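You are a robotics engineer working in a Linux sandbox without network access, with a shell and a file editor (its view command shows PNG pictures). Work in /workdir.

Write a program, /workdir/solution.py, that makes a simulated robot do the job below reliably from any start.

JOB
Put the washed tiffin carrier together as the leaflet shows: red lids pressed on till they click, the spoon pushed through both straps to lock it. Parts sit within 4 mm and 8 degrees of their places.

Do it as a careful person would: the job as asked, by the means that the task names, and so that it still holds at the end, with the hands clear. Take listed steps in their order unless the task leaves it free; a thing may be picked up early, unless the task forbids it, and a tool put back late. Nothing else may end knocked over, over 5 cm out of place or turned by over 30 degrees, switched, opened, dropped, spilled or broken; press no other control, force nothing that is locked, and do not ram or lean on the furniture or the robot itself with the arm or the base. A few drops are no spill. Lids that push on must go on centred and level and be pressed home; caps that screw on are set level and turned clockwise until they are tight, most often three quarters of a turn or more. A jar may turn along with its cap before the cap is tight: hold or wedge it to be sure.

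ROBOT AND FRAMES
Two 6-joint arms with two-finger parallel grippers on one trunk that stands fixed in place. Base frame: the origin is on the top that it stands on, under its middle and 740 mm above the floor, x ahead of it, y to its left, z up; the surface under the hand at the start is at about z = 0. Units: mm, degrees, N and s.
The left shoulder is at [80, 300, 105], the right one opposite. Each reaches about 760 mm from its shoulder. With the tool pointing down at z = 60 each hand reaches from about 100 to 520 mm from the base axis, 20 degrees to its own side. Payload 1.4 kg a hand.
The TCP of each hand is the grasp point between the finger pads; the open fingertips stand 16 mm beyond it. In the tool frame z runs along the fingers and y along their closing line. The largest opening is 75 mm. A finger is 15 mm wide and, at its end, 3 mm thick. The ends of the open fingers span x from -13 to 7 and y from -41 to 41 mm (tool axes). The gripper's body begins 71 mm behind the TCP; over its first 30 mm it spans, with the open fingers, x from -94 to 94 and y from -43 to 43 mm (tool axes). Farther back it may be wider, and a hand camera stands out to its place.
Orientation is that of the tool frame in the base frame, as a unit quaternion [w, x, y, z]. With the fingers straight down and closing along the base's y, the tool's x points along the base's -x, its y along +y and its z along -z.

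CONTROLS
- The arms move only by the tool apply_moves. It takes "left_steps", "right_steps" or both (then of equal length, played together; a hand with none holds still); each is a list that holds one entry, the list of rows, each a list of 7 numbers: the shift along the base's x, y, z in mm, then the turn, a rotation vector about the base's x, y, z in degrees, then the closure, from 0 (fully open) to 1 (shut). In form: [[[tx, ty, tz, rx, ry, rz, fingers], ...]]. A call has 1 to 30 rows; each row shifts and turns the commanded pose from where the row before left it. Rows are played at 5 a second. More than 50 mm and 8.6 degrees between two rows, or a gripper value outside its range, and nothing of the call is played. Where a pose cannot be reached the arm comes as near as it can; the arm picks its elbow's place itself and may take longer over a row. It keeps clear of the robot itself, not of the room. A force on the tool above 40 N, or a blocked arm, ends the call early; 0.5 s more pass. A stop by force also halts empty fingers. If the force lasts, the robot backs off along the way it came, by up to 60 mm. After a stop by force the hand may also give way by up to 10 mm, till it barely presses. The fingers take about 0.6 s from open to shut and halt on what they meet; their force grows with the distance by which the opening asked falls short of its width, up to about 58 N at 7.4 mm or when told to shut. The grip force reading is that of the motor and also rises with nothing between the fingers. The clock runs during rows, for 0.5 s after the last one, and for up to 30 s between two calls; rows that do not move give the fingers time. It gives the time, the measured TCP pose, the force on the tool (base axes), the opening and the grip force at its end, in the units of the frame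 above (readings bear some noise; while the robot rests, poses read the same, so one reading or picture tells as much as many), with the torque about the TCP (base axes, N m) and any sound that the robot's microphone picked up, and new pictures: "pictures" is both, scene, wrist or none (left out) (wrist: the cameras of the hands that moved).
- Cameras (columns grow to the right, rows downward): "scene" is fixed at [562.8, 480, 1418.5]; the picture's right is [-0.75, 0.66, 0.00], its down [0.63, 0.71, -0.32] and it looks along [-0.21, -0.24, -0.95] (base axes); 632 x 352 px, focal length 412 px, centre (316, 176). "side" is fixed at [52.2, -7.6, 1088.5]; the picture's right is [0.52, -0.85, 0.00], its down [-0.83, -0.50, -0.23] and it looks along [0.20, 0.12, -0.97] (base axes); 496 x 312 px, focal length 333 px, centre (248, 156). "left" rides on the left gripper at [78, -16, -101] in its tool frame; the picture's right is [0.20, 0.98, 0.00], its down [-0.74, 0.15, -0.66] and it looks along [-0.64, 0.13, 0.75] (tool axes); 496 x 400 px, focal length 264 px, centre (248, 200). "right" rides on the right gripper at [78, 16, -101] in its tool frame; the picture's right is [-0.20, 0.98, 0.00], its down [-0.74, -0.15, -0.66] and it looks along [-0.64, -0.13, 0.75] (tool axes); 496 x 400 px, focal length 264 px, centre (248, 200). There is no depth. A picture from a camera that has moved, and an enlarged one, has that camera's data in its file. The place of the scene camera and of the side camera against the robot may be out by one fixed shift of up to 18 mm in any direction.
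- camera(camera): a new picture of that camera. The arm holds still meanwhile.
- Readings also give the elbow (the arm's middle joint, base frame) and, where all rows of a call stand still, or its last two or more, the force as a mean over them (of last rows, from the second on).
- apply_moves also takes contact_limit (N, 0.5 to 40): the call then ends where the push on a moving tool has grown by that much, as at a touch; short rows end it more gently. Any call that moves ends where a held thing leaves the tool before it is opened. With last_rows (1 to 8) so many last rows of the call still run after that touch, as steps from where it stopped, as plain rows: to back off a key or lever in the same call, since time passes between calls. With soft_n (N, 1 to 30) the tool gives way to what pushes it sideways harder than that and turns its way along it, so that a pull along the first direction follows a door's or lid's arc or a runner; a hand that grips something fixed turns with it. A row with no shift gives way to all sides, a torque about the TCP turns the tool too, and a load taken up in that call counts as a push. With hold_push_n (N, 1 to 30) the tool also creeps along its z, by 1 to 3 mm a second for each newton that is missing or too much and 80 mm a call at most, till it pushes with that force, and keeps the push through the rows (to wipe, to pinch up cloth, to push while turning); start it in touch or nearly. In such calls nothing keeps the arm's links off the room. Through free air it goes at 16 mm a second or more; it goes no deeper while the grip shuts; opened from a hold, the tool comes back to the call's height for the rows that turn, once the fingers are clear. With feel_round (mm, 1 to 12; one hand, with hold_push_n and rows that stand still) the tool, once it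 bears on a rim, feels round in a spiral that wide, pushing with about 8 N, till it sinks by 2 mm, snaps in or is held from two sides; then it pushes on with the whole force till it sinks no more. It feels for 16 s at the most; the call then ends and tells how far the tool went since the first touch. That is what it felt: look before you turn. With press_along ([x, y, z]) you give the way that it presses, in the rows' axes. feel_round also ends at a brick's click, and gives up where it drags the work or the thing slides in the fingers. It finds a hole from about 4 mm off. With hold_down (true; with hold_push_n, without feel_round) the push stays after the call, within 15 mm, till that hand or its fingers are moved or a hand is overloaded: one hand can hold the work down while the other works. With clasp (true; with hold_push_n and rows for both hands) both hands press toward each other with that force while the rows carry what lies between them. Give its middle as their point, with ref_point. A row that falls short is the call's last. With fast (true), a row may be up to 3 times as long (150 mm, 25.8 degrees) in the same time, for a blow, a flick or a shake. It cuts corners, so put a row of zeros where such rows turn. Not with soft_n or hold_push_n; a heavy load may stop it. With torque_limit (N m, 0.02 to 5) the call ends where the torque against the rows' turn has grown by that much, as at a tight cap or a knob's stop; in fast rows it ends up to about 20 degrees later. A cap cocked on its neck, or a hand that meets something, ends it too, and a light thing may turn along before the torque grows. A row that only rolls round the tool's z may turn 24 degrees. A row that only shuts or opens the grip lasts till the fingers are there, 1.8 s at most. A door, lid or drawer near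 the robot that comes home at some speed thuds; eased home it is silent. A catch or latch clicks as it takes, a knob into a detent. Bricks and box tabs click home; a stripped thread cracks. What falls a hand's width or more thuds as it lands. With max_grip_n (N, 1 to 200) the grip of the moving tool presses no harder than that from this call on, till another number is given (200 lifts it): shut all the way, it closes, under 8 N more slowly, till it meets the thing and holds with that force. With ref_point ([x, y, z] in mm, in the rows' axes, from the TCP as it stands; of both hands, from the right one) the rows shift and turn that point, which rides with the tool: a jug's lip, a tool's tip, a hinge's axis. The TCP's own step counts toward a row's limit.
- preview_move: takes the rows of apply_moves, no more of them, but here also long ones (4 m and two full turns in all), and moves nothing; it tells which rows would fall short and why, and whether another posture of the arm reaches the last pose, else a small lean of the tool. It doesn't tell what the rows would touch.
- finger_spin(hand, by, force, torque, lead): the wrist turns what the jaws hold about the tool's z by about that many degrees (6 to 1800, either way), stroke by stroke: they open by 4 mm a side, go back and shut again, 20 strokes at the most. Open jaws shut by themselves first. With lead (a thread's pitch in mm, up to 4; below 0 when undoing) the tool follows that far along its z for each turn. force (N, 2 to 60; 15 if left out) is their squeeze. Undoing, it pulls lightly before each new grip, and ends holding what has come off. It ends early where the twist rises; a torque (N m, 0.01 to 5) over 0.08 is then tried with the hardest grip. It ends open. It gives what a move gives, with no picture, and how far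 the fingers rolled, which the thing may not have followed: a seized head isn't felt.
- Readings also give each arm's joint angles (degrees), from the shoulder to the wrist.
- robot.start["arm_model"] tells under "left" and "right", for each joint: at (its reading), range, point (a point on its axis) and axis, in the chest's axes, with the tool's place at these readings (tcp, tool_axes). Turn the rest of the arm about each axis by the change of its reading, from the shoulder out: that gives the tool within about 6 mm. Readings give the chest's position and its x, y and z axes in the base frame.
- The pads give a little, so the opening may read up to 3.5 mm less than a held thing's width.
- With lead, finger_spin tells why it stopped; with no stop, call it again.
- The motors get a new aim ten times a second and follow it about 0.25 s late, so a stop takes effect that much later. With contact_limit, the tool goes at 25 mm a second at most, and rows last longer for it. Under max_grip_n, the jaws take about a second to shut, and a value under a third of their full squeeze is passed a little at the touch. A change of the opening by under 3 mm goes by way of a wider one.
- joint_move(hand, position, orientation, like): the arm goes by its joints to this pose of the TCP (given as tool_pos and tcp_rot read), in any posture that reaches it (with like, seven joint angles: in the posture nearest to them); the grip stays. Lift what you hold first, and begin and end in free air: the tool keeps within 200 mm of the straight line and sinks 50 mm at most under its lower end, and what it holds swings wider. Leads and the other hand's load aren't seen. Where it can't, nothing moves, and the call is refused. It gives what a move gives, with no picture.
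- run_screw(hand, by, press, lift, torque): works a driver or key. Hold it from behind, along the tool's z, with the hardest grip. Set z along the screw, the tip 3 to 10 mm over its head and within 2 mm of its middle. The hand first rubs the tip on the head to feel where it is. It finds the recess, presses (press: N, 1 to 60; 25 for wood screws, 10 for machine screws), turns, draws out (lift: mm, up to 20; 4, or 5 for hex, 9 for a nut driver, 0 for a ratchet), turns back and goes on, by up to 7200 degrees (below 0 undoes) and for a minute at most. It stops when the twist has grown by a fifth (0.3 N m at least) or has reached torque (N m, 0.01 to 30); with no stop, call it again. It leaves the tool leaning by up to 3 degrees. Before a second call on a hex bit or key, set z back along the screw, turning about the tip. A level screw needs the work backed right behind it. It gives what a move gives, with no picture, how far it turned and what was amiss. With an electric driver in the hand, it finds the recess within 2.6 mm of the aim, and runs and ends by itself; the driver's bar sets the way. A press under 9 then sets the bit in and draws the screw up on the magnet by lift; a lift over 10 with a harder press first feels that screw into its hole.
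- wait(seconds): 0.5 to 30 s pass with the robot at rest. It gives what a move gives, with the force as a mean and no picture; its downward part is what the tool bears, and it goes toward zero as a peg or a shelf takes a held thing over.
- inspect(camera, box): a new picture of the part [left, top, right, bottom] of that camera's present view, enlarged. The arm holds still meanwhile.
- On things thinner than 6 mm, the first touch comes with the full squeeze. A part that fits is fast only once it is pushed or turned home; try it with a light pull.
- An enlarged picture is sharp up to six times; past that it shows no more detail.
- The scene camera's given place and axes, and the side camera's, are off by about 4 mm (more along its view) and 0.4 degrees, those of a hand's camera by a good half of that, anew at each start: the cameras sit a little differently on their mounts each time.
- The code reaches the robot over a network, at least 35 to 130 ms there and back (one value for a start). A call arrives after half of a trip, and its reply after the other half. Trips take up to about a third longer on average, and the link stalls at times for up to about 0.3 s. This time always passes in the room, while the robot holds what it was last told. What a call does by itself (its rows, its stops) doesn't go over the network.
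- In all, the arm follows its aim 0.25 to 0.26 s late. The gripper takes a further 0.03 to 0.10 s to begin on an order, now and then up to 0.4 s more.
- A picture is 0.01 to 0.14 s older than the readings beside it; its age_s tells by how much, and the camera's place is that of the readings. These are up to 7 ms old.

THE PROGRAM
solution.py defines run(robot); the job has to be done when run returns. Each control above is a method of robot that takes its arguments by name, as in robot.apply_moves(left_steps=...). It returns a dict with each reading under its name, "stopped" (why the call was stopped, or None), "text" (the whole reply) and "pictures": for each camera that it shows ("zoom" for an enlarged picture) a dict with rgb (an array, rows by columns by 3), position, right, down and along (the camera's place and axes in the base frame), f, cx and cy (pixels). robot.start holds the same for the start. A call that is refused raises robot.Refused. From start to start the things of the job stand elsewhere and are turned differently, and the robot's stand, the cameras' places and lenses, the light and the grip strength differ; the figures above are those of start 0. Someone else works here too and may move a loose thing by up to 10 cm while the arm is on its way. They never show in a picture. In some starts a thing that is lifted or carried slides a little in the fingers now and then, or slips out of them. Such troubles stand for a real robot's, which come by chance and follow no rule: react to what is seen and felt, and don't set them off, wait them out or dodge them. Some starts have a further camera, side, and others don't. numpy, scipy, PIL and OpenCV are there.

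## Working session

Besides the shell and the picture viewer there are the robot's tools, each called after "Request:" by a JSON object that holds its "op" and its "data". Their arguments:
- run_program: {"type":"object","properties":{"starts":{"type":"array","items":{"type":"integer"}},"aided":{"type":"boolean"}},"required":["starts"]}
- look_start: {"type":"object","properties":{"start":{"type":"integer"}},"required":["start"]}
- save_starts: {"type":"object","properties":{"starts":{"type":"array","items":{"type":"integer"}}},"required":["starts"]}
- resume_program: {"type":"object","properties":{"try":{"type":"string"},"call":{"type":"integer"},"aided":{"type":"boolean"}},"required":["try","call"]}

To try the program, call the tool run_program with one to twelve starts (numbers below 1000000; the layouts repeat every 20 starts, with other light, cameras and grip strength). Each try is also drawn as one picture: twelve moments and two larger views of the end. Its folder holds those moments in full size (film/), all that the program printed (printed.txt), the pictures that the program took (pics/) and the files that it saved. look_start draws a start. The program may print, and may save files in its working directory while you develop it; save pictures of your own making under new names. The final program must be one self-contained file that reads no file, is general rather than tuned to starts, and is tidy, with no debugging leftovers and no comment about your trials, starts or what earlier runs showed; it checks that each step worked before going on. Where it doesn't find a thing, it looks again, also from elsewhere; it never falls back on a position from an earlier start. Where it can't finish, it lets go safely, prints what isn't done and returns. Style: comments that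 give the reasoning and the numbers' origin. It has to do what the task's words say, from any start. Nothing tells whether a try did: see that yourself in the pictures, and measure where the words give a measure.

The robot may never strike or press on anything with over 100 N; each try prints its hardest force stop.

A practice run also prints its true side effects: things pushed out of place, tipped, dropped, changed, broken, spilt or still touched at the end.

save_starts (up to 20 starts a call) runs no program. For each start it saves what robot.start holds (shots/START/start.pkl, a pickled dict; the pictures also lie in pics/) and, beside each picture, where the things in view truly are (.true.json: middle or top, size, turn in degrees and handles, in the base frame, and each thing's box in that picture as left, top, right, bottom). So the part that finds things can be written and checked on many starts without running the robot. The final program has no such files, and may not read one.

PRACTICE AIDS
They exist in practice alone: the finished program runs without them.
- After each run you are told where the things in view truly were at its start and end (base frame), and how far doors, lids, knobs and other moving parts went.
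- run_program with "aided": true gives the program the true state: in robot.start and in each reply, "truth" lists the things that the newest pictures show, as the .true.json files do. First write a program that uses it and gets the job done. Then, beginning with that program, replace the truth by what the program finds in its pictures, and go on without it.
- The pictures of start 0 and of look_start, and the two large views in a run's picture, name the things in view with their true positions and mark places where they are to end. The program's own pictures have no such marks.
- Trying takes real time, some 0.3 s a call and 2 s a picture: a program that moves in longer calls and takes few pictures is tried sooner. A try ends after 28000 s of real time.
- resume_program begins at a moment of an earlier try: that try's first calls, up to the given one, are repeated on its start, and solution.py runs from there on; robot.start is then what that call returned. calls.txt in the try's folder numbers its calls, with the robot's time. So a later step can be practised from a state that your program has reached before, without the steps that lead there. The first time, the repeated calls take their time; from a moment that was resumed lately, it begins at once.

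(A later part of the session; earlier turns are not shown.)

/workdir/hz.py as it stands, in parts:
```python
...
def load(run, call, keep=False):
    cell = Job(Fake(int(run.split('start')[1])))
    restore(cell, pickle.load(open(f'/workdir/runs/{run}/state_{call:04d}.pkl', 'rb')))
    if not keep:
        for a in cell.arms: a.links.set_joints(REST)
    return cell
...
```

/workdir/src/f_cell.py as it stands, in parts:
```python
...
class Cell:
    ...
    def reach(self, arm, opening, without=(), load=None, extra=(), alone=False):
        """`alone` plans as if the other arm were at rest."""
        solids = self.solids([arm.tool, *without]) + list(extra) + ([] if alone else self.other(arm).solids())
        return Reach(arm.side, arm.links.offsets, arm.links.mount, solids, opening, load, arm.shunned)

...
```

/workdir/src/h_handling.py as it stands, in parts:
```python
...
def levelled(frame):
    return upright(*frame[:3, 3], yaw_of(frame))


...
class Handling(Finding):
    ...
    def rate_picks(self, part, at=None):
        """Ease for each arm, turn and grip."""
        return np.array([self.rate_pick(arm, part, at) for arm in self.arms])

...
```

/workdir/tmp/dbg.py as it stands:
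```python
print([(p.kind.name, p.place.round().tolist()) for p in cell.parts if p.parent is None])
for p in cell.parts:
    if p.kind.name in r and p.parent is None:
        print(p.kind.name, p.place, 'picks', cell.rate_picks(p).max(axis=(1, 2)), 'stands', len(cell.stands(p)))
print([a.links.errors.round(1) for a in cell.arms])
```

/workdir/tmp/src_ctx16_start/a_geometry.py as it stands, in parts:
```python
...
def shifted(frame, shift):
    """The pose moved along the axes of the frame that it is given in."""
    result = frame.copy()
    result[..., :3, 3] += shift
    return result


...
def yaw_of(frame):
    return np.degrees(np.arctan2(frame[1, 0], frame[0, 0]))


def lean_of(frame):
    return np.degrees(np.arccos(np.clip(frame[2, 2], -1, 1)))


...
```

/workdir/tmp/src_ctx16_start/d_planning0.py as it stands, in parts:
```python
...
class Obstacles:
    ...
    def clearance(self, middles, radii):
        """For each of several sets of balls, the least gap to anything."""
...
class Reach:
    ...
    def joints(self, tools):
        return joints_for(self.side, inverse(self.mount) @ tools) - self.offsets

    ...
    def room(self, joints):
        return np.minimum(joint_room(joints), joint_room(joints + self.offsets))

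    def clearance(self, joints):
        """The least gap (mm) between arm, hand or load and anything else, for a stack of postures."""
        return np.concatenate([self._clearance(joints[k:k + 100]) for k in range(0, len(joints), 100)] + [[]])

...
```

```bash
cd /workdir && cat src/h_handling.py | sed -n 340,670p
```

```text
        for step in spaced(0, heights[max(np.argmin(np.append(within, False)) - 1, 0)], 35):
            ended = self.glide(arm, shifted(here, step * UP))
            if ended:
                raise Trouble(f"the {arm.name} hand was stopped as it rose: {ended}")

    def back_out(self, arm, seat):
        """Draw the held part out of its seat by the way that it came."""
        for distance in spaced(min(seat.misfit()[0], seat.rise), seat.rise, 18):
            self.glide(arm, seat.tool(distance), seat.point(distance))

    def pick(self, arm, part, grip):
        """Take a part; `grip` is the tool's pose in the part's axes."""
        def tool(height=0.0):
            return pose(carry(part.pose, grip[:3, 3]) + height * UP, (levelled(part.pose) @ grip)[:3, :3])

        self.rest(self.other(arm))
        if self.sights(arm, part, [arm.joints_to(tool(HOVER))])[0][0] < IN_VIEW:
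            self.look_over(arm, part, arm.joints_to(tool(HOVER)))
        self.travel(arm, arm.joints_to(tool(HOVER)))
        self.set_opening(arm, part.kind.width + SPARE)
        # Just above the part the fingers can't touch it yet, whatever the first look got wrong.
        above = min(part.kind.height - carry(grip, FINGER_END)[:, 2].min() + 8, HOVER - 10)
        for height, lower, tolerance in ((HOVER, above, 2.5), (above, 3, 1.0)):
            if not self.look(arm, part, PUSHED) and self.shows(arm, part):
                raise Lost(part)
            self.settle(arm, tool(height), tolerance)
            if any(self.glide(arm, tool(step), contact_limit=GUARD) for step in spaced(height, lower, 15)):
                raise Trouble(f"the fingers met something on their way to the {part.kind.name}")
        self.settle(arm, tool(), 1.0, tries=3)
        self.set_opening(arm, 0)
        # The pads give, so a thick part reads narrower than it is, unless something else is pinched with it.
        if not part.kind.fills(arm.width) or arm.width > max(part.kind.width, 6.5):
            arm.shunned.append(arm.joints)
            raise Trouble(f"the fingers closed to {arm.width:.1f} mm on the {part.kind.name}")
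        self.leave_fixtures(part)
        seat = part.seat if part.parent else None
        self.belief.hand_over(part, arm.tool)
        self.belief.loosen(part, in_hand(PINCHED, part))
        # The pads centre the part between them, and a flat part also lies flat on them.
        self.belief.assume(arm.tool, part, grip, np.diag([0, 1 / 0.4 ** 2, 0, *np.array([1, 0, 1]) * part.kind.flat / 0.7 ** 2]))
        arm.held = part
        if seat:
            seat.hold = part.local
            self.back_out(arm, seat)
        else:
            self.withdraw(arm, HOVER)

    # ---- setting down

    def creep(self, arm, seat, start, end, aside):
        """Move the held part on in short steps. Tells if something bore it or stood in its way."""
        back, sag = seat.back, arm.sag
        for distance in spaced(start, end, 1.2 if seat.room < 1 else 2.2):
            goal, point = seat.tool(distance, aside), seat.point(distance)
            ended, lag = self.glide(arm, goal, point, seat.slack), -arm.miss(goal, point)[0] @ back
            # Far from the fingers, little force is enough to turn the soft wrist; then only the lag tells.
            if ended or lag > (1 if arm.force @ back > seat.drag + BORNE else 3.2):
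                arm.sag = sag
                return True
        return False

    def press(self, arm):
        """Push straight down, by aiming ever deeper, till there is a click or far more force than one takes."""
        for _ in range(8):
            deeper = joints_for(arm.side, shifted(tool_pose(arm.side, arm.aim), -1.5 * UP))
            if arm.force[2] > (12 if "snap" in self.heard else 24) or self.play(arm, [deeper]):
                break
        return "snap" in self.heard

    def enter(self, arm, seat, gate):
        """Bring the held part from just before a gate through it; after the last one, to its place.

        Returns how far it then is from its place.
        """
        home, watched, aside = gate < 10, seat.focus is not None, np.eye(4)
        for attempt in range(seat.attempts):
            self.look_at_seat(arm, seat)
            self.settle(arm, seat.tool(gate + 3, aside), max(seat.room / 2, 0.5), seat.point(gate + 3), seat.slack)
            self.heard = ""
            borne = self.creep(arm, seat, gate + 3, -4 if home else gate - seat.depth, aside)
            if seat.base is self.room or not (borne or home or watched):
                return gate - seat.depth
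            for part in seat.base.lineage:
                self.belief.loosen(part, JOSTLED)
            if seat.clicks:
                if self.press(arm):
                    return 0.0
            else:
                self.look_at_seat(arm, seat)
                along, _, lean, _ = seat.misfit()
                say("   enter", gate, attempt, borne, np.array(seat.misfit()), step_between(np.eye(4), seat.off()))
                if along < (1.6 if home else gate - seat.depth + 2.5) and (watched or lean < 2.5):
                    return along
            aside = seat.next_trial(attempt + 1)
            self.glide(arm, seat.tool(gate + 3), seat.point(gate + 3))
        raise Trouble(f"the {seat.kind.name} doesn't go into its place")

    def advance(self, arm, seat, start, end):
        """Bring the held part on along its way, where nothing should hold it up."""
        for distance in spaced(start, end, 25 if end > seat.gates[0] else 18):
            if self.glide(arm, seat.tool(distance), seat.point(distance), seat.slack, contact_limit=GUARD):
                raise Trouble(f"the {seat.kind.name} met something on its way in")
            if distance > seat.gates[0]:
                seat.drag = np.clip(arm.force @ seat.back, seat.drag, 10)
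            if seat.focus is not None and distance < seat.gates[0]:
                # The stack tips at less force than the arm can feel, so it is watched instead.
                self.look_at_seat(arm, seat)
                if seat.misfit()[0] > distance + 5:
                    raise Trouble(f"the {seat.kind.name} sticks on its way in")

    def bring_in(self, arm, seat):
        """Take the held part through all gates. If that fails, back out by the same way."""
        distance = seat.rise
        try:
            self.look_at_seat(arm, seat)
            self.settle(arm, seat.tool(distance), 2.0, seat.point(distance))
            for gate in seat.gates:
                self.advance(arm, seat, distance, gate + (5 if seat.swerve else 3))
                distance = self.enter(arm, seat, gate)
            if seat.gates[-1] >= 10:
                self.advance(arm, seat, distance, seat.early)
                self.settle(arm, seat.tool(seat.early), 1.2, seat.point(seat.early), tries=3)
        except Trouble:
            if arm.held:
                self.back_out(arm, seat)
            raise

    def stands_free(self, arm, part):
        """Whether a divider's top is seen midway between the fingers."""
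        guess, blockers = self.belief.relative(part, arm.camera)[0], self.blockers(arm.camera, part)
        fit = fit_pose(self.photograph(arm, part), part.shape, guess, variances(2, 2, 1, 7, 1, 1), blockers)
        return bool(fit) and abs(carry(arm.camera.local @ fit.in_camera, DIVIDER_HEIGHT * UP)[1]) < 2.3

    def balance(self, arm, part, floor):
        """Leave a divider on its edge.

        It rights itself only from a lean of 5 degrees, and pads that spring back from a full squeeze
        flick it farther than that. So the fingers slide down on it, pinch it upright again lightly,
        and stay round it till it stands free between them.
        """
        self.set_opening(arm, part.kind.width + 1.6)
        self.glide(arm, shifted(arm.tool.pose, (floor + 4 - carry(arm.tool.pose, FINGER_END)[:, 2].min()) * UP))
        for _ in range(5):
            self.set_opening(arm, part.kind.width - 0.4)
            self.set_opening(arm, part.kind.width + 10)
            if self.stands_free(arm, part):
                break
        self.set_opening(arm, 30)

    def let_go(self, arm, seat):
        """Leave the seat's part where it is, and take the hands away."""
        part, arm.sag = seat.part, np.zeros(6)
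        self.play(arm, [arm.joints])  # it neither presses nor carries now, or the hand would jump as it opens
        self.belief.hand_over(part, None if seat.base is self.room else seat.base)
        distance = 0.0 if arm.held else seat.stays_at()
        arm.held, part.seat = None, seat
        if part.kind.flat and seat.base is self.room:
            self.balance(arm, part, seat.pose[2, 3])
        else:
            self.set_opening(arm, max(arm.width, part.kind.width) + LET_GO)
        # The part sinks onto its seat, somewhere within the room that it has there.
        home = seat.pose @ seat.on_way(seat.way, distance)
        if part.parent is not None:
            home = inverse(levelled(part.parent.pose)) @ home
        self.belief.reset(part, part.parent, home, seat.room / 2, seat.room / 2, 0.4, 0.3, 0.3, 1.0)
        self.rest(self.other(arm))
        self.withdraw(arm, HOVER)

    def place(self, arm, seat):
        """Bring the held part to its place, leave it there and check it."""
        part = seat.part = arm.held
        seen = self.look_at_held(self.photograph(arm, part), arm, part)
        if not seen and self.shows(arm, part) and seat.base is not self.room:
            raise Trouble(f"the {part.kind.name} isn't seen in the hand")
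        self.rest(self.other(arm))
        self.choose_way(arm, seat)
        if seat.base is not self.room:
            self.look_over(arm, seat.base, arm.joints_to(seat.tool(seat.rise)))
            self.choose_way(arm, seat)
        self.travel(arm, arm.joints_to(seat.tool(seat.rise)))
        post, self.watcher = None if seat.focus is None else self.watch_post(arm, seat), None
        if post is not None:
            self.watcher = self.other(arm)
            self.travel(self.watcher, post)
        try:
            self.bring_in(arm, seat)
        except Lost:
            if arm.held or seat.base is self.room:
                raise
        slipped = not arm.held  # right over its place, so it may well have stayed there
        self.let_go(arm, seat)
        if slipped or not seat.clicks:
            self.check_seat(arm, seat, seat.play_after_slip() if slipped else seat.play)
        if slipped and seat.clicks:
            raise Trouble(f"the {part.kind.name} slipped out before it had clicked")

    def choose_way(self, arm, seat):
        eases = self.rate_seat(arm, seat, inverse(seat.part.local)[None])[:, 0]
        if not np.isfinite(eases.max()):
            raise Trouble(f"the {seat.kind.name} sits badly in the hand")
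        seat.choice, seat.ease = np.argmax(eases), eases.max()
        seat.hold = seat.rated_hold = seat.part.local
        say("   way", int(np.argmax(eases)), seat.way[1], eases.max())

    def follow_hold(self, arm, seat):
        """The hand makes up for a part that has slid in it, as long as it then stays clear of things."""
        hold = seat.part.local
        if norm(step_between(inverse(seat.rated_hold), inverse(hold)).reshape(2, 3)).max() > 3:
            say("   slid", step_between(inverse(seat.rated_hold), inverse(hold)))
            if self.rate_seat(arm, seat, inverse(hold)[None])[seat.choice, 0] < min(seat.ease, 2) - 2:
                raise Trouble(f"the {seat.kind.name} has slid too far in the hand")
            seat.rated_hold = hold
        seat.hold = hold

    def check_seat(self, arm, seat, play):
        part = seat.part
        seen = self.shows(arm, part) and self.look(arm, part, play)
        for view in () if seen else self.views_of(arm, part, arm.joints)[:9:4]:
            self.travel(arm, view)
            picture = self.photograph(arm, *part.lineage)
            if part.parent is not None:
                self.look_at_stack(arm, picture, part.parent, BRUSHED, but=part)
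            if self.see(picture, arm.camera, part, play):
                seen = True
                break
        say("   after", bool(seen), np.array(seat.misfit()))
        if not seen:
            raise Lost(part)
        if seat.base is not self.room and not seat.is_filled():
            raise Trouble(f"the {part.kind.name} doesn't sit right")

    # ---- choosing

    def stands(self, part):
        """Poses at which a part may be left for a while, with room round them and near both arms; the best first."""
        kind = part.kind
        others = Shape(*self.stand, Placed(self.room.shape.solids[0], self.room.pose),
                       *[other.solid for other in self.parts if not other.rides_on(part)])
        if kind is SPOON:
            # The fingers have to reach below its bowl, so its neck is laid across a tray's rim.
            places = np.array([levelled(tray.pose) @ upright(*point[:2], TRAY_RIM + SHAFT / 2, 90 * tangent[0] + yaw)
                               for tray in self.trays for point, tangent in zip(tray.shape.points[3::5], tray.shape.tangents[3::5])
                               for yaw in (-40, 0, 40, 140, 180, 220)]) @ pose((-SPOON_NECK, 0, 0))
            outlines = carry(places, kind.plan[::8])
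            gaps = np.array([others.distance(outline).min() for outline in outlines])
            gaps[self.floor_at(outlines[:, norm(kind.plan[::8] - (SPOON_NECK, 0, 0)) > 30])[1].min(axis=1) < 8] = 0
            rests = [other.pose for other in self.parts if other.kind is RESTS and other.parent is None]
            places, gaps = np.array([*rests, *places]), np.append([70] * len(rests), gaps)
        else:
            # The part counts as a row of discs along its length.
            length, radius = kind.shape.bounds[1, :2]
            spine = np.outer(np.linspace(-1, 1, int((length - radius) / 6) + 1), (length - radius, 0, 0))
            spots = np.array([(x, y, 0.0) for x in range(130, 520, 20) for y in range(-260, 261, 20)])
            spots[:, 2] = self.floor_at(spots)[0]
            places = np.array([upright(*spot, yaw) for spot in spots for yaw in range(0, kind.period or 1, 30)])
            discs = carry(places, spine)
            gaps = np.min([others.distance(discs.reshape(-1, 3) + height * UP) for height in (4, 25)], axis=0)
            gaps = gaps.reshape(len(places), -1).min(axis=1) - radius - 6
            gaps[self.floor_at(discs)[1].min(axis=1) < max(radius + 6, 14)] = 0
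        worths = np.minimum(gaps, 70) - norm(places[:, :2, 3] - (280, 0)) / 6
        return places[[k for k in np.argsort(-worths, kind="stable") if gaps[k] > 12]]

    def table_seat(self, kind, place):
        in_room = inverse(self.room.pose) @ place
        return Seat(kind, self.room, in_room[:3, 3], (3,), 4.0, yaw=yaw_of(in_room))

    def rate_picks(self, part, at=None):
        """Ease for each arm, turn and grip."""
        return np.array([self.rate_pick(arm, part, at) for arm in self.arms])

    def ease_later(self, part, frame):
        """The ease with which a part can be taken once the frame is full."""
        hazards, self.hazards = self.hazards, [*self.hazards, Placed(FULL_STACK, frame.pose)]
        ease, self.hazards = self.rate_picks(part).max(), hazards
        return ease

    def move_aside(self, part, lack_at, to_beat=np.inf):
        """Stand a part at a better place, if there is one; `lack_at` tells how much a place leaves to be wished."""
        kind, picks, best = part.kind, self.rate_picks(part), (to_beat,)
        lacks = shortfall(picks.max(axis=1) - kind.costs, AMPLE / 2)
        for count, place in enumerate(self.stands(part) if np.isfinite(lacks.min()) else ()):
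            lack = lack_at(place)
            if lack < best[0]:
                totals = lack + lacks + np.maximum(AMPLE / 2 - self.rate_picks(part, place).max(axis=1), 0)
                if totals.min() < best[0]:
                    best = (totals.min(), *np.unravel_index(np.argmin(totals + kind.costs / 10), totals.shape), place)
            if (len(best) > 1 or count >= 150) and best[0] < 0.5 + count / 12:  # the longer the search, the less it asks
                break
        if len(best) == 1:
            return False
        _, hand, grip, place = best
        say("move", kind.name, self.arms[hand].name, best[0], place[:3, 3], yaw_of(place), count)
        self.pick(self.arms[hand], part, kind.turns[np.argmax(picks[hand, :, grip])] @ kind.grips[grip])
        self.place(self.arms[hand], self.table_seat(kind, place))
        return True

    def fetch(self, seat, parts):
        """Take one of these parts with a hand and a grip that can also bring it to the seat.

        Where no hand can do both well, the part is first stood where one can.
        """
        def lack_at(place):
            return (lacks + np.maximum(AMPLE / 2 - self.rate_picks(part, place).max(axis=1), 0)).min()

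        kind = seat.kind
        for moves in range(3):
            eases = np.array([self.rate_seat(arm, seat, kind.grips, parts if len(parts) == 1 else ()).max(axis=0) - kind.costs
                              for arm in self.arms])
            if not np.isfinite(eases.max()):
                raise Trouble(f"no hand can bring the {kind.name} to its place")
            lacks, choices = shortfall(eases, AMPLE / 2 if seat.room > 1 else AMPLE), []
            for part in parts:
                picks = self.rate_picks(part)
                totals = lacks + shortfall(picks.max(axis=1), AMPLE / 2)
                worths = (2 * eases + picks.max(axis=1)) / 20 - totals
                hand, grip = np.unravel_index(np.argmax(worths), worths.shape)
                # A part goes first if the stack will later be in the hand's way.
                urgent = len(parts) > 1 and self.ease_later(part, seat.base.footing) < min(picks.max(), 2) - 0.5
                choices.append((urgent, worths[hand, grip], picks.max(), totals[hand, grip], part, self.arms[hand],
                                kind.turns[np.argmax(picks[hand, :, grip])] @ kind.grips[grip]))
            *_, lack, part, arm, grip = max(choices, key=lambda choice: choice[:3])
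            say("fetch", kind.name, arm.name, "lack", lack, "seat", eases.max(axis=1), part.place, "tilt", 180 - lean_of(grip), grip[:3, 3])
            if lack > 2 and (not moves or lack == np.inf) and self.move_aside(part, lack_at, lack - 1.5):
                continue
            if lack < np.inf:
                self.pick(arm, part, grip)
                return arm
            break
        raise Trouble(f"no hand gets a good hold on the {kind.name}") if part.confirmed else Lost(part)
```

```bash
cd /workdir && cat src/i_job.py src/j_run.py; find . -name dbg.py; cat mock.py
```

```text
# ======================================================================================
# The job
# ======================================================================================

THINGS = (YELLOW_TRAY, CREAM_TRAY, FRAME, TWO_WELL_TIN, TWO_WELL_TIN, GROOVED_TIN, *[POT] * 4, *[POT_LID] * 4,
          LONG_DIVIDER, SHORT_DIVIDER, FLAT_LID, KNOB_LID, HANDLE, SPOON)
HANDLE_LEVEL = 163.0  # the top of the knob, on which the handle's plate lies


def follow_leaflet(frame, put):
    """Go through the leaflet's steps. `put` fills a seat, and returns the part that is then in it."""
    def tier(kind, below):
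        step = 4.0 if below is frame else below.kind.height - TIN_FOOT
        level = below.place[2] - frame.place[2] + step
        # Its body has to go between the straps, a tin's prongs have to take them between them, and its foot has to nest.
        passes = (TIN_FOOT,) if kind is KNOB_LID else (TIN_FOOT, kind.height - 14)
        gates = [STRAP_TOP - level - height for height in passes] + [6]
        return put(Tier(kind, below, (0, 0, step), gates, 1.6, STRAP_TOP + 10 - level, frame))

    def fill(tin):
        pots = [put(Seat(POT, tin, (0, side * WELL, TIN_FLOOR), (3,), 2.2, 65)) for side in BOTH]
        for side, pot in zip(BOTH, pots):
            # A lid would pass the tin's rim with only 2 mm to spare, so it comes down nearer to the middle.
            put(Seat(POT_LID, pot, (0, 0, POT_HEIGHT - POT_LID_SKIRT), (8,), 1.2, guide=tin, swerve=-2.5 * side))
        return tin

    deep = tier(GROOVED_TIN, fill(tier(TWO_WELL_TIN, frame)))
    floor = (0, 0, TIN_FLOOR)
    put(Grooves(LONG_DIVIDER, deep, floor, (GROOVE_TOP - TIN_FLOOR,), 0.7, 72, early=9))
    put(Grooves(SHORT_DIVIDER, deep, floor, (GROOVE_TOP - TIN_FLOOR, DIVIDER_HEIGHT / 2), 0.7, 72, yaw=90, early=6))
    put(Seat(FLAT_LID, deep, (0, 0, TIN_FLOOR + DIVIDER_HEIGHT), (25, 3), 1.9, 115))  # from above the straps
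    tier(KNOB_LID, fill(tier(TWO_WELL_TIN, deep)))
    put(Seat(HANDLE, frame, (0, 0, HANDLE_LEVEL), (STRAP_TOP - HANDLE_LEVEL, 3), 1.6, 35))
    gates = [strap - SPOON_TIP - Windows.HOME for strap in (STRAP_OUT, -STRAP_IN)]
    put(Windows(SPOON, frame, (0, 0, WINDOW_LOW + SHAFT / 2), gates, 1.5, gates[0] + 22, early=0.1))


class Job(Handling):
    def __init__(self, robot):
        super().__init__(robot)
        self.undone = list(THINGS[3:])

    def clear_hands(self):
        """Open the empty hands that are down among the things, and raise them."""
        for arm in self.arms:
            if arm.tool.place[2] < 260:
                try:
                    if not arm.held and arm.opening < arm.width + 1:
                        self.set_opening(arm, arm.width + LET_GO)
                    self.withdraw(arm, 40)
                except Lost:
                    raise
                except Trouble:
                    pass  # if it can't rise, the next move plans its own way out

    def persist(self, step, *arguments):
        """Do a step; if something goes amiss, find out how things stand now and do it again."""
        trouble = None
        for attempt in range(12):
            try:
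                if trouble:
                    self.clear_hands()
                    if isinstance(trouble, Lost):
                        self.refind(trouble.part)
                    elif attempt % 2 == 0:
                        self.put_down()
                return step(*arguments)
            except Trouble as error:
                trouble = error
                print(f"Amiss: {error}.")
                say("TROUBLE", error)
        raise trouble

    def put_down(self):
        """Stand a held part on the table, so that it can be taken anew."""
        for arm in self.arms:
            if arm.held:
                best, most = None, -np.inf
                for place in self.stands(arm.held):
                    seat = self.table_seat(arm.held.kind, place)
                    ease = self.rate_seat(arm, seat, inverse(arm.held.local)[None]).max()
                    if ease > most:
                        best, most = seat, ease
                    if most > 0:
                        break
                if best is None:
                    raise Trouble(f"there is no place to put the {arm.held.kind.name} down")
                self.place(arm, best)

    def put(self, seat):
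        def step():
            if seat.base.footing in self.missing:
                self.known(FRAME)
            arm = next((arm for arm in self.arms if arm.held), None)
            askew = seat.part in self.parts and seat.part.parent is seat.base
            self.place(arm or self.fetch(seat, [seat.part] if askew else self.known(seat.kind)), seat)
            return seat.part

        part = self.persist(step)
        self.undone.remove(seat.kind)
        for arm in self.arms:
            arm.shunned.clear()
        return part

    def learn_arm(self, arm):
        marks = self.known(FRAME) + [part for part in self.parts if part.kind in (TWO_WELL_TIN, GROOVED_TIN)]
        self.rest(self.other(arm))
        self.calibrate(arm, marks)

    def rehearse(self, place, tolls):
        """What the hardest step would lack if the frame stood at this place. `tolls` holds one for each kind and arm."""
        def put(seat):
            if seat.kind in tolls:
                eases = np.array([self.rate_seat(arm, seat, seat.kind.grips) - seat.kind.costs - toll
                                  for arm, toll in zip(self.arms, tolls[seat.kind])])
                lacks.append(AMPLE * (seat.kind is not LONG_DIVIDER) - eases.max())  # it passes close by a strap anywhere
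                if seat.focus is not None and max(lacks) < AMPLE:
                    hand, seat.choice, grip = np.unravel_index(np.argmax(eases), eases.shape)
                    seat.hold = inverse(seat.kind.grips[grip])
                    seat.part = Part(seat.kind, self.arms[hand].tool, seat.hold)
                    lacks.append(AMPLE * (self.watch_post(self.arms[hand], seat) is None))
            self.parts.append(Part(seat.kind, seat.base, inverse(seat.base.pose) @ seat.pose @ seat.on_way(seat.way, 0)))
            return self.parts[-1]

        real, self.parts, lacks = self.parts, [Part(FRAME, None, place)], [0.0]
        follow_leaflet(self.parts[0], put)
        self.parts = real
        say("rehearse", place[:3, 3], round(yaw_of(place)), np.array(lacks))
        return max(lacks)

    def site_frame(self):
        """Leave the frame where it stands, unless a later step would be hard or out of reach there."""
        self.put_down()
        frame, tolls = self.known(FRAME)[0], {}
        # Small parts are easily passed from hand to hand; for a large one there may be no room on the table.
        for kind in (TWO_WELL_TIN, GROOVED_TIN, KNOB_LID, LONG_DIVIDER, SHORT_DIVIDER, HANDLE, SPOON):
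            takes = self.rate_picks(self.known(kind)[0]).max(axis=(1, 2)) > 0
            tolls[kind] = np.where(takes, 0, 6 if kind.circle else 0.5)
        lack = self.rehearse(frame.pose, tolls)
        if lack > AMPLE / 2:
            self.move_aside(frame, lambda place: self.rehearse(place, tolls), lack - 1.5)
        return frame

    def prepare(self):
        self.survey(THINGS)
        for arm in self.arms:
            self.persist(self.learn_arm, arm)
        return self.persist(self.site_frame)

    def assemble(self, frame):
        follow_leaflet(frame, self.put)
        for arm in self.arms:
            self.rest(arm)

    def give_up(self):
        """Leave the hands empty and clear, as far as that can be done."""
        for step in (self.clear_hands, self.put_down, *[functools.partial(self.rest, arm) for arm in self.arms]):
            with contextlib.suppress(Trouble):
                step()


def run(robot):
    job = Job(robot)
    try:
        job.assemble(job.prepare())
        print("The tiffin carrier is put together and locked.")
    except Exception as reason:  # whatever it is, the hands must not be left among the things
        job.give_up()
        print(f"Not done, because {reason}. Still to be put in: {', '.join(kind.name for kind in job.undone) or 'nothing'}.")
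./tmp/dbg.py
# kinematic mock with perfect vision: python3 mock.py layouts... (V=1 verbose)
from hz import *
import hz, sys, json, time, re
os.chdir('/workdir/tmp/h')
NAMES = {'tiffin frame': FRAME, 'two-well tin': TWO_WELL_TIN, 'pickle pot': POT, 'deep grooved tin': GROOVED_TIN, 'long divider': LONG_DIVIDER, 'short divider': SHORT_DIVIDER, 'flat inner lid': FLAT_LID, 'black-knobbed lid': KNOB_LID, 'carrying handle': HANDLE, 'locking spoon': SPOON, 'pickle pot lid': POT_LID}
def truth(st):
    out = {}
    for f in glob.glob(f'/workdir/shots/{st}/pics/*.true.json'):
        for x in json.load(open(f))['things']: out[(x['name'], tuple(x['centre']))] = x
    return [(NAMES[x['name']], x['centre'], x['yaw'], x['foot_top_z'][0]) for x in out.values()]
class Mock:
    class Refused(Exception): pass
    truth = None
    def __init__(s, n):
        s.start = pickle.load(open(f'/workdir/shots/{n}/start.pkl', 'rb')); s.t = 0; s.pics = 0; s.seat = None; s.T = {}; s.w = {}; s.F = {}
        for a in SIDE:
            w, x, y, z = s.start[f'{a}_tcp_rot']; s.T[a] = pose(s.start[f'{a}_tool_pos'], Rotation.from_quat([x, y, z, w]).as_matrix()); s.w[a] = 75.
        s.q = {a: joints_for(SIDE[a], s.T[a]) for a in SIDE}
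    def reply(s):
        r = dict(stopped=None, time_s=s.t)
        for arm in s.cell.arms:
            a = arm.name; F = np.zeros(3); aim = joints_for(arm.side, s.T[a]); band = np.array([.08, .15, .15, .45, .45, .45]); s.q[a] = np.clip(s.q[a], aim - band, aim + band); T = tool_pose(arm.side, s.q[a])
            if arm.held and s.seat and s.seat.part is arm.held:
                home = s.seat.pose @ s.seat.on_way(s.seat.way, 0); off = (inverse(home) @ arm.links.mount @ tool_pose(arm.side, s.q[a] + arm.links.offsets) @ arm.tool.local @ arm.held.local)[:3, 3]; d = off @ s.seat.axis
                if d < 0 and norm(off) < 15 and s.seat.kind is not SPOON:
                    T = shifted(T, -d * UP); F = -4 * d * UP
                    if s.seat.clicks: r['heard'] = 'snap'
            x, y, z, w = Rotation.from_matrix(T[:3, :3]).as_quat(); q = joints_for(arm.side, T)
            if not np.isfinite(q).all(): raise RuntimeError('unreachable')
            r.update({f'{a}_tool_pos': T[:3, 3], f'{a}_tcp_rot': [w, x, y, z], f'{a}_joint angles': np.insert(q, 2, 0), f'{a}_grip_width': s.w[a], f'{a}_contact_force': F})
        return r
    def apply_moves(s, **k):
        for arm in s.cell.arms:
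            a = arm.name
            for row in k.get(f'{a}_steps', [[]])[0]:
                if norm(np.array(row[:3])) > 50 or norm(np.array(row[3:6])) > 8.6: raise s.Refused('row too long')
                s.T[a] = pose(s.T[a][:3, 3] + row[:3], rotation(row[3:6]) @ s.T[a][:3, :3]); s.w[a] = 75 * (1 - row[6]); s.t += .2
                if row[6] == 1: s.w[a] = max(s.target.kind.width - 1, 1.5) if not arm.held else max(arm.held.kind.width - 1, 1.5)
        s.t += .6; return s.reply()
    def preview_move(s, **k): return dict(text='every row is in reach')
    def wait(s, seconds): s.t += seconds + .1; return s.reply()
def build(n):
    m = Mock(n); cell = m.cell = Job(Spy(m)); things = truth(n); B = n in (4, 7, 9, 16, 17, 19); sh = np.array((-50, -150, 0)) * B
    lids = [(POT_LID, np.append(np.array(re.findall(r'-?[\d.]+', l.split('[')[2])[:2], float), 0), 0, None) for f in glob.glob(f'/workdir/runs/0*_start{n}/log.txt') + glob.glob(f'/workdir/runs/0*_start{n+20}/log.txt') for l in open(f) if 'found red lid' in l]
    for l in lids:
        if sum(t[0] is POT_LID for t in things) < 4 and all(norm(np.array(t[1][:2]) - l[1][:2]) > 40 for t in things): things.append(l)
    add = lambda kind, parent, T: cell.belief.add(Part(kind, parent, T), *np.zeros(6))
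    cell.trays = [add(YELLOW_TRAY, None, upright(*(370, 410, 0) + sh)), add(CREAM_TRAY, None, upright(*(370, -130 - 20 * (n == 8), 0) + sh))]
    cell.room = Part(ROOM, cell.trays[0], inverse(cell.trays[0].pose) @ upright(*(550, 150, 0) + sh))
    for kind, c, yaw, z in things:
        cell.parts.append(add(kind, None, upright(*c[:2], cell.floor_at(np.array((*c[:2], 0.)))[0] + 10 * (kind is SPOON), yaw)))
        if kind in FIXTURES: cell.parts.append(add(FIXTURES[kind], cell.parts[-1], np.eye(4)))
    while sum(p.kind is POT_LID for p in cell.parts) < 4: cell.parts.append(add(POT_LID, None, min(cell.stands(Part(POT_LID, None, np.eye(4)))[:30], key=lambda p: p[1, 3])))
    cell.everything = cell.trays + cell.parts; cell.belief.covariance *= 1e-3
    def snap(name, box=None):
        m.pics += 1; lens = cell.lenses[name]
        if box is None: return lens
        p = copy.copy(lens); k = lens.width / (box[2] - box[0]); p.f = lens.f * k; p.centre = (lens.centre - box[:2]) * k; return p
    def see(picture, camera, part, *a, **k): return cell.in_view(picture, camera, part) > 0.15
    def pick(arm, part, grip): m.target = part; return Job.pick(cell, arm, part, grip)
    def place(arm, seat):
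        m.seat = seat
        try: return Job.place(cell, arm, seat)
        finally: m.seat = None
    def refind(part): print('   REFIND', part.kind.name); cell.parts = cell.parts
    cell.stands_free = lambda *a: True; cell.snap, cell.see, cell.pick, cell.place, cell.refind, cell.survey = snap, see, pick, place, refind, lambda kinds: [cell.rest(a) for a in cell.arms]
    return cell, m
if __name__ == '__main__':
    V = int(os.environ.get('V', 0)); hz.save_state = lambda c: None
    def quiet(*a):
        t = ' '.join(str(round(x, 1) if isinstance(x, float) else x) for x in a)
        if t.startswith(('TROUBLE', 'move', 'watch')) or V and (V > 1 or not t.startswith(('    glide', '   truth', '   width'))): print('  ', t[:170])
    hz.say = quiet
    for n in map(int, sys.argv[1:]):
        t = time.process_time(); STATE['n'] = 0; cell, m = build(n)
        try: cell.assemble(cell.prepare()); r = 'DONE'
        except (Trouble, Missing) as e: r = f'FAILED {e}'
        print(n, r, 'calls', STATE['n'], 'pics', m.pics, 'robot s', round(m.t), 'cpu', round(time.process_time() - t), flush=True)
```

```bash
cd /workdir && cat tmp/dbg.py; grep -n "JOINT_LOW\|JOINT_HIGH\|def joint_room" -A1 src/a_geometry.py | head -40; cat src/e_arm.py; python3 - <<'E'
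from hz import *
import glob,pickle
rows=[]
for d in sorted(glob.glob('/workdir/runs/03[023]_start*')):
    l=[x for x in open(d+'/log.txt') if 'offsets' in x or 'calib' in x]
    print(d[-12:], [x.strip()[:130] for x in l][-2:])
E
```

```text
print([(p.kind.name, p.place.round().tolist()) for p in cell.parts if p.parent is None])
for p in cell.parts:
    if p.kind.name in r and p.parent is None:
        print(p.kind.name, p.place, 'picks', cell.rate_picks(p).max(axis=(1, 2)), 'stands', len(cell.stands(p)))
print([a.links.errors.round(1) for a in cell.arms])
92:JOINT_LOW = np.array([-148, -88, ELBOW_STRAIGHT + 8, -88, 2, -118.0])
93:JOINT_HIGH = np.array([173, 118, 175, 88, 178, 118.0])
94-UP = np.array([0.0, 0.0, 1.0])
--
150:def joint_room(joints):
151-    """Degrees left to the nearest joint limit; below zero where a pose is out of reach."""
152:    return np.nan_to_num(np.minimum(joints - JOINT_LOW, JOINT_HIGH - joints).min(axis=-1), nan=-99)
153-

# ======================================================================================
# The arms
# ======================================================================================

WIDE_OPEN = 75.0
# Upright over its foot, an arm hides little from the cameras and is out of the other's way.
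REST = np.array([0.0, -15, 50, 25, 90, 0])
FOLDED = np.array([0.0, -32, 100, 62, 90, 0])  # the same for an arm that holds a part, which stays low
WOBBLE = np.array([0.6, 0.6, 0.6, 0.2, 0.2, 0.2])  # what fixed joint offsets leave unexplained (mm, degrees)
STICKING = np.array([0.1, 0.2, 0.2, 0.5, 0.5, 0.5])  # degrees by which friction holds each joint back
MOST_SAG = 12.0  # mm; more than the arm gives under its own weight and a part's


class Trouble(Exception):
    """A step didn't go as planned."""


class Lost(Trouble):
    """A part isn't where it was believed to be."""

    def __init__(self, part):
        super().__init__(f"the {part.kind.name} isn't where it was")
        self.part = part


class Missing(Exception):
    """A part can't be found at all."""


class Arm:
    """One arm: what it reads, what it was last told (`aim`), and what the filter makes of it."""

    def __init__(self, name, belief, reply):
        self.name, self.side, self.belief = name, SIDE[name], belief
        # The readings are off most at the wrist: the tool is said to lie 2 to 6 degrees from them.
        self.links = belief.add(Links(self.side, self.joints_in(reply)), 0.6, 0.6, 0.6, 3.5, 1.6, 2.5, 3, 3, 3, 0.7, 0.7)
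        self.tool = belief.add(Node(self.links, np.eye(4)), *WOBBLE)
        self.camera = belief.add(Node(self.tool, camera_mount(self.side)), 1.3, 1.3, 2.8, 0.2, 0.2, 0.2)
        self.aim, self.sag, self.opening, self.held = self.joints, np.zeros(6), WIDE_OPEN, None
        self.shunned = []
        self.note(reply)

    @property
    def joints(self):
        return self.links.joints

    def joints_in(self, reply):
        """The tool's pose is read more finely than the joint angles, so these are worked out from it."""
        w, x, y, z = reply[f"{self.name}_tcp_rot"]
        joints = joints_for(self.side, pose(reply[f"{self.name}_tool_pos"], Rotation.from_quat([x, y, z, w]).as_matrix()))
        listed = np.delete(reply[f"{self.name}_joint angles"], 2)
        return joints if np.abs(joints - listed).max() < 1.5 else listed

    def note(self, reply):
        joints = self.joints_in(reply)
        moved = norm((joints - self.joints) * MM_PER_DEGREE)
        self.links.set_joints(joints)
        if moved > 1.5:
            # The offsets are learnt with the fingers pointing down, and hold less well far from that.
            tilt = 180 - lean_of(self.links.pose)
            self.belief.fade(self.tool, np.exp(-(moved + 20) / 300), WOBBLE * np.interp(tilt, (35, 60), (1, 3.5)))
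        self.width = reply[f"{self.name}_grip_width"]
        self.force = np.array(reply[f"{self.name}_contact_force"])

    def joints_to(self, tool):
        """The readings at which the tool truly has this pose."""
        return joints_for(self.side, inverse(self.links.mount) @ tool @ inverse(self.tool.local)) - self.links.offsets

    def miss(self, tool, point):
        """How far a point of the tool is from where this pose has it, and the turn that is missing."""
        here = self.tool.pose
        return carry(tool, point) - carry(here, point), rotation_vector(tool[:3, :3] @ here[:3, :3].T)

    def swing(self, change):
        """How far a small change of the joints takes the hand; a degree of turn counts as 4 mm."""
        return norm(step_between(*tool_pose(self.side, np.array([self.joints, self.joints + change]))) * (1, 1, 1, 4, 4, 4))

    def fingers(self):
        return [Placed(FINGERS[s], self.tool.pose @ pose((0, s * self.width / 2, 0))) for s in BOTH]

    def rods(self):
        rods = link_rods(self.side, self.joints + self.links.offsets)
        return [Rod(*carry(self.links.mount, [a, b]), radius) for a, b, radius in rods]

    def solids(self):
        return self.rods() + self.fingers() + [Placed(PALMS[self.side], self.tool.pose)]
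/030_start60 []
/030_start61 []
/030_start62 []
/030_start63 []
/030_start64 []
/030_start65 []
/030_start66 []
/030_start67 []
/030_start68 []
/030_start69 []
/032_start70 []
/032_start71 []
/032_start72 []
/032_start73 []
/032_start74 []
/032_start75 []
/032_start76 []
/032_start77 []
/032_start78 []
/032_start79 []
/033_start80 []
/033_start81 []
/033_start82 []
/033_start83 ['self.calibrate(arm, frame)', 'File "solution.py", line 1747, in calibrate']
/033_start84 []
/033_start85 []
/033_start86 []
/033_start87 []
/033_start88 []
/033_start89 []
```

```bash
cd /workdir && cat hz.py | head -40; python3 - <<'E'
from hz import *
import glob,pickle
rows=[]
for d in sorted(glob.glob('/workdir/runs/03[023]_start*')):
    f=sorted(glob.glob(d+'/state_*.pkl'))
    if not f: continue
    try:
        run=os.path.basename(d); call=int(f[len(f)//2][-8:-4])
        cell=load(run,call)
        cell = cell[0] if isinstance(cell,tuple) else cell
        print(run, [a.links.offsets.round(1).tolist() for a in cell.arms])
    except Exception as e: print(d,e)
E
```

```text
# offline harness: from hz import *; cell = load('017_start0', 435)
import glob, pickle, os
_cwd = os.getcwd(); os.makedirs('/workdir/tmp/h', exist_ok=True); os.chdir('/workdir/tmp/h')
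exec(''.join(open(f).read() for f in sorted(glob.glob('/workdir/src/[a-z]_*.py'))), globals())
os.chdir(_cwd)
def say(*a): print(*a)
class Fake:
    Refused = Exception; truth = None
    def __init__(s, n): s.start = pickle.load(open(f'/workdir/shots/{n % 20}/start.pkl', 'rb'))
def load(run, call, keep=False):
    cell = Job(Fake(int(run.split('start')[1])))
    restore(cell, pickle.load(open(f'/workdir/runs/{run}/state_{call:04d}.pkl', 'rb')))
    if not keep:
        for a in cell.arms: a.links.set_joints(REST)
    return cell
def part_of(cell, kind, k=0): return [p for p in cell.parts if p.kind is kind][k]
def sees(run):
    f = open(f'/workdir/runs/{run}/sees.pkl', 'rb'); R = []
    while True:
        try: R.append(pickle.load(f))
        except EOFError: return R
def goto(cell, run, n, R={}):
    """set the arms as at picture n; returns picture, arm"""
    R[run] = R.get(run) or sees(run); r = next(r for r in R[run] if r['n'] == n)
    files = [p for p in sorted(glob.glob(f'/workdir/runs/{run}/pics/*.png'), key=lambda p: int(os.path.basename(p).split('_')[0])) if not os.path.basename(p).startswith('000')]
    for a in cell.arms:
        moved = norm((r['joints'][a.name] - a.joints) * MM_PER_DEGREE)
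        if moved > 1.5: a.links.set_joints(r["joints"][a.name]); cell.belief.fade(a.tool, np.exp(-(moved + 20) / 300), WOBBLE * np.interp(180 - lean_of(a.links.pose), (35, 60), (1, 3.5)))
        a.links.set_joints(r['joints'][a.name])
    p = Picture(dict(rgb=cv2.imread(files[r['pic'] - 1])[..., ::-1], f=r['f'], cx=r['centre'][0] + .5, cy=r['centre'][1] + .5, position=(0, 0, 0), right=(1, 0, 0), down=(0, 1, 0), along=(0, 0, 1))); p.n = n
    return p, next(a for a in cell.arms if a.name == r['cam'])
def draw(cell, p, arm, parts, box=None, s=4, g=1.0):
    x0, y0, x1, y1 = box or (0, 0, p.width, p.height)
    im = cv2.resize(p.rgb[y0:y1, x0:x1, ::-1], None, fx=s, fy=s, interpolation=cv2.INTER_CUBIC); im = (255 * (im / 255.) ** g).astype(np.uint8)
    for k, part in enumerate(parts):
        for q in Outline(p, part.shape, cell.belief.relative(part, arm.camera)[0], cell.blockers(arm.camera, part)).pixels:
            cv2.circle(im, tuple((((q + .5 - (x0, y0)) * s - .5) * 16).round().astype(int).tolist()), 14, [(0, 255, 0), (255, 128, 0), (0, 0, 255), (255, 0, 255), (0, 255, 255)][k % 5], -1, cv2.LINE_AA, 4)
    return im
def show(ims, c=2):
    from mont import mont
030_start60 [[-0.2, 0.4, -0.1, -5.9, -0.6, 1.1], [-0.0, 0.6, 1.0, 1.2, 0.7, -2.3]]
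030_start61 [[0.2, 0.7, 0.2, 0.3, 0.5, -1.8], [-0.4, 0.6, 0.4, -0.5, -1.8, 0.3]]
030_start62 [[0.3, 0.6, 0.1, 2.7, 1.1, -1.0], [-0.2, 0.4, 0.1, 2.1, -1.3, 1.2]]
030_start63 [[-0.0, 0.9, -0.3, 0.8, -0.4, 2.4], [-0.4, 1.0, 0.1, 2.6, -2.2, 0.6]]
030_start64 [[-0.2, 0.0, -0.0, 3.5, -2.3, -4.2], [-0.2, 0.4, 0.1, 0.4, -0.3, -1.6]]
030_start65 [[-0.1, 0.5, -0.3, 2.1, -1.2, 4.0], [-0.2, 0.2, 0.3, 1.6, -1.3, 0.9]]
030_start66 [[-0.4, 0.6, 0.1, -3.3, -0.6, -2.6], [-0.2, 0.2, 0.0, -1.3, -0.7, 2.6]]
030_start67 [[-0.2, 0.7, -0.1, -4.6, -1.5, 1.3], [0.0, 0.7, -0.2, -2.2, 0.4, -3.7]]
030_start68 [[0.4, 0.3, 0.5, -4.1, 2.3, -1.7], [0.0, 0.1, 0.2, -2.5, -1.1, -3.8]]
030_start69 [[-0.4, 0.3, 0.0, -1.3, -1.5, 2.3], [0.5, 0.7, 0.5, -0.1, 0.8, -1.9]]
032_start70 [[0.5, 1.0, -0.4, 3.0, 1.8, 0.4], [0.5, 0.4, 0.3, 2.3, 2.2, -0.1]]
032_start71 [[0.3, 0.7, 0.1, 2.6, 0.7, -1.9], [-0.3, 0.1, 0.6, 0.3, -1.2, -0.5]]
032_start72 [[0.1, 1.5, -0.2, 3.0, -0.0, 1.2], [-0.6, 0.5, 0.6, 4.4, -1.9, 0.0]]
032_start73 [[0.1, 1.1, 0.1, 1.8, -0.9, 2.0], [0.1, 0.1, 1.0, -3.0, 0.4, 4.9]]
032_start74 [[-0.7, 1.3, -0.0, -0.9, -1.8, -2.2], [-0.8, 0.7, 0.4, -1.4, -3.3, 3.0]]
032_start75 [[-0.4, 0.8, -0.5, 4.1, -0.9, -1.6], [-0.2, 0.7, 1.0, 1.5, -0.6, 1.2]]
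032_start76 [[0.1, 0.5, -0.2, -0.4, 1.2, -1.8], [0.9, 0.2, 0.1, 3.6, 2.3, -2.4]]
032_start77 [[0.3, 0.2, 0.6, 3.6, -0.1, -3.3], [0.0, 1.2, 0.3, -0.3, -0.2, -0.5]]
032_start78 [[0.1, 0.9, -0.2, 1.9, 0.9, 3.1], [-0.3, 0.4, 0.6, 2.0, -1.3, -1.0]]
032_start79 [[-0.4, 0.5, 0.4, -1.8, -2.3, -2.8], [-0.4, 0.4, 0.2, 0.1, -1.0, 4.7]]
033_start80 [[-0.2, 0.6, -0.3, -5.7, -0.7, 1.2], [-0.0, 0.2, 1.1, 1.3, 0.8, -2.5]]
033_start81 [[0.1, 0.8, 0.0, 0.3, 0.7, -1.7], [-0.5, 1.0, 0.5, -0.6, -1.8, 0.2]]
033_start82 [[0.4, 0.6, 0.1, 2.7, 1.1, -0.9], [-0.2, 0.5, 0.1, 2.2, -1.4, 1.3]]
033_start84 [[-0.1, 0.1, -0.1, 3.4, -2.2, -4.2], [-0.0, 0.5, -0.1, 0.7, -0.3, -1.4]]
033_start85 [[-0.2, 0.5, -0.2, 2.1, -1.3, 4.1], [-0.3, 0.0, 0.5, 1.9, -1.1, 0.3]]
033_start86 [[-0.1, 0.7, -0.1, -3.1, -0.6, -2.6], [-0.5, 0.3, -0.0, -1.2, -0.7, 2.7]]
033_start87 [[-0.4, 0.8, -0.3, -4.6, -1.4, 1.3], [0.1, 0.7, -0.2, -2.2, 0.3, -3.8]]
033_start88 [[0.5, 0.3, 0.4, -3.9, 2.3, -1.5], [0.2, 0.1, 0.3, -2.6, -1.2, -3.5]]
033_start89 [[-0.4, 0.4, -0.1, -1.4, -1.5, 2.5], [0.2, 0.6, 0.4, -0.0, 0.7, -2.0]]
```

```bash
cd /workdir && cat > tmp/dbg2.py <<'E'
print([a.links.errors.round(1) for a in cell.arms])
for p in cell.parts:
    if p.kind.name in r and p.parent is None and not np.isfinite(cell.rate_picks(p).max()):
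        kind = p.kind; arm = cell.arms[1] if cell.arms[1].name == 'right' else cell.arms[0]
        turned = levelled(p.pose) @ kind.turns
        ways = np.stack([shifted(turned, height * UP) for height in np.linspace(5, HOVER, 3)], axis=1)
        tools = (ways[:, None] @ kind.grips[:, None]).reshape(-1, 3, 4, 4)
        R = cell.reach(arm, kind.width + SPARE, [p], alone=True)
        J = R.joints(tools); room = R.room(J).min(axis=1)
        print(kind.name, p.place, yaw_of(p.pose))
        ok = np.flatnonzero(room > -6)
        rows = []
        for k in ok:
            c = R.clearance(J[k])
            rows.append((min(c.min(), room[k]), k // len(kind.grips), kind.grips[k % len(kind.grips)][:3, 3].round(), round(180 - lean_of(tools[k, 0])), room[k].round(1), c.round(1), J[k, [0, 2]].round()))
        for row in sorted(rows, key=lambda x: -x[0])[:8]: print(row)
        print('finite', np.isfinite(J).all(axis=(1, 2)).sum(), len(J))
E
export OMP_NUM_THREADS=1; (DBG=../dbg2.py python3 fuzz.py 122 > tmp/f1.txt 2>&1 & DBG=../dbg2.py python3 fuzz.py 130 > tmp/f2.txt 2>&1; wait); tail -22 tmp/f1.txt | cut -c1-220; tail -22 tmp/f2.txt | cut -c1-220
```

```text
   TROUBLE no hand gets a good hold on the long divider
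   TROUBLE no hand gets a good hold on the long divider
SEED 122 FAILED no hand gets a good hold on the long divider calls 287 cpu 17
[array([-0.9, -0.2,  0. ,  3.1, -1.4, -0.2, -0.6, -0.5, -1.9,  0.1,  0.1]), array([ 0.1,  0.1, -0.1, -6.5,  0. ,  2.8, -6.6,  4.8, -3.5, -0.4,  0.6])]
long divider [ 495. -180.    4.] -89.99999999999999
(np.float64(0.8731362253105885), np.int64(1), array([ 6.,  0., 35.]), 42, np.float64(0.9), array([23.2, 30. , 30. ]), array([[  5.,  47.,  60.,  74.,  48., -85.],
       [  5.,  47.,  46.,  87.,  48., -85.]]))
(np.float64(-0.6829434373787961), np.int64(1), array([-6.,  0., 35.]), 42, np.float64(-0.7), array([23.2, 30. , 30. ]), array([[  4.,  47.,  60.,  75.,  48., -87.],
       [  4.,  48.,  46.,  89.,  48., -87.]]))
(np.float64(-2.0642177369181383), np.int64(1), array([-16.,   0.,  35.]), 42, np.float64(-2.1), array([23.2, 30. , 30. ]), array([[  3.,  47.,  60.,  77.,  48., -89.],
       [  3.,  48.,  45.,  90.,  48., -89.]]))
(np.float64(-2.192470407450429), np.int64(1), array([ 7.,  0., 35.]), 34, np.float64(-2.2), array([23.1, 30. , 30. ]), array([[  8.,  47.,  57.,  76.,  56., -83.],
       [  8.,  49.,  41.,  90.,  56., -83.]]))
(np.float64(-3.052151332015157), np.int64(1), array([-5.,  0., 35.]), 34, np.float64(-3.1), array([23.1, 30. , 30. ]), array([[  7.,  47.,  58.,  77.,  56., -85.],
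       [  7.,  49.,  41.,  91.,  56., -85.]]))
(np.float64(-3.225702609386744), np.int64(1), array([-24.,   0.,  35.]), 42, np.float64(-3.2), array([23.2, 30. , 30. ]), array([[  2.,  47.,  59.,  78.,  48., -90.],
       [  2.,  48.,  45.,  91.,  48., -90.]]))
(np.float64(-3.8257863424918668), np.int64(1), array([-28.,   0.,  35.]), 42, np.float64(-3.8), array([23.2, 30. , 30. ]), array([[  1.,  47.,  59.,  78.,  48., -91.],
       [  1.,  49.,  44.,  92.,  48., -91.]]))
(np.float64(-3.8645309242404267), np.int64(1), array([-15.,   0.,  35.]), 34, np.float64(-3.9), array([23.1, 30. , 30. ]), array([[  6.,  47.,  58.,  78.,  56., -86.],
       [  5.,  49.,  41.,  92.,  56., -86.]]))
finite 48 126
   TROUBLE no hand gets a good hold on the red lid
   TROUBLE no hand gets a good hold on the red lid
   TROUBLE no hand gets a good hold on the red lid
   TROUBLE no hand gets a good hold on the red lid
   TROUBLE no hand gets a good hold on the red lid
   TROUBLE no hand gets a good hold on the red lid
   TROUBLE no hand gets a good hold on the red lid
   TROUBLE no hand gets a good hold on the red lid
   TROUBLE no hand gets a good hold on the red lid
   TROUBLE no hand gets a good hold on the red lid
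SEED 130 FAILED no hand gets a good hold on the red lid calls 676 cpu 30
[array([ 0.1,  0.5, -0.4,  0.6,  0.1,  3.1,  0.4,  0.4, -3.4, -0. , -0.3]), array([-0. , -0.9, -0.2, -3.5, -1.6,  2.9, -1.6,  2.2, -2.8,  0.3, -0.3])]
red lid [ 648. -118.    0.] -13.999999999999998
(np.float64(-3.389895905269981), np.int64(4), array([-6.,  0., 19.]), 46, np.float64(16.0), array([-3.4, -3.4, -3.4]), array([[ 14.,  57.,  52.,  31.,  78., -17.],
       [ 14.,  58.,  38.,  44.,  78., -17.]]))
(np.float64(-6.605453829954996), np.int64(3), array([-6.,  0., 19.]), 46, np.float64(21.8), array([-6.6, -6.6, -6.6]), array([[16., 55., 56., 28., 88., -7.],
       [16., 55., 44., 40., 88., -7.]]))
(np.float64(-7.854057462143118), np.int64(2), array([-6.,  0., 19.]), 46, np.float64(21.2), array([-7.9, -7.9, -7.9]), array([[18., 56., 56., 28., 98.,  3.],
       [18., 56., 43., 40., 98.,  3.]]))
(np.float64(-9.407705717531968), np.int64(1), array([-6.,  0., 19.]), 46, np.float64(14.0), array([-9.4, -8.8, -8.8]), array([[ 20.,  58.,  51.,  32., 108.,  13.],
       [ 21.,  59.,  36.,  46., 108.,  13.]]))
finite 4 330
```

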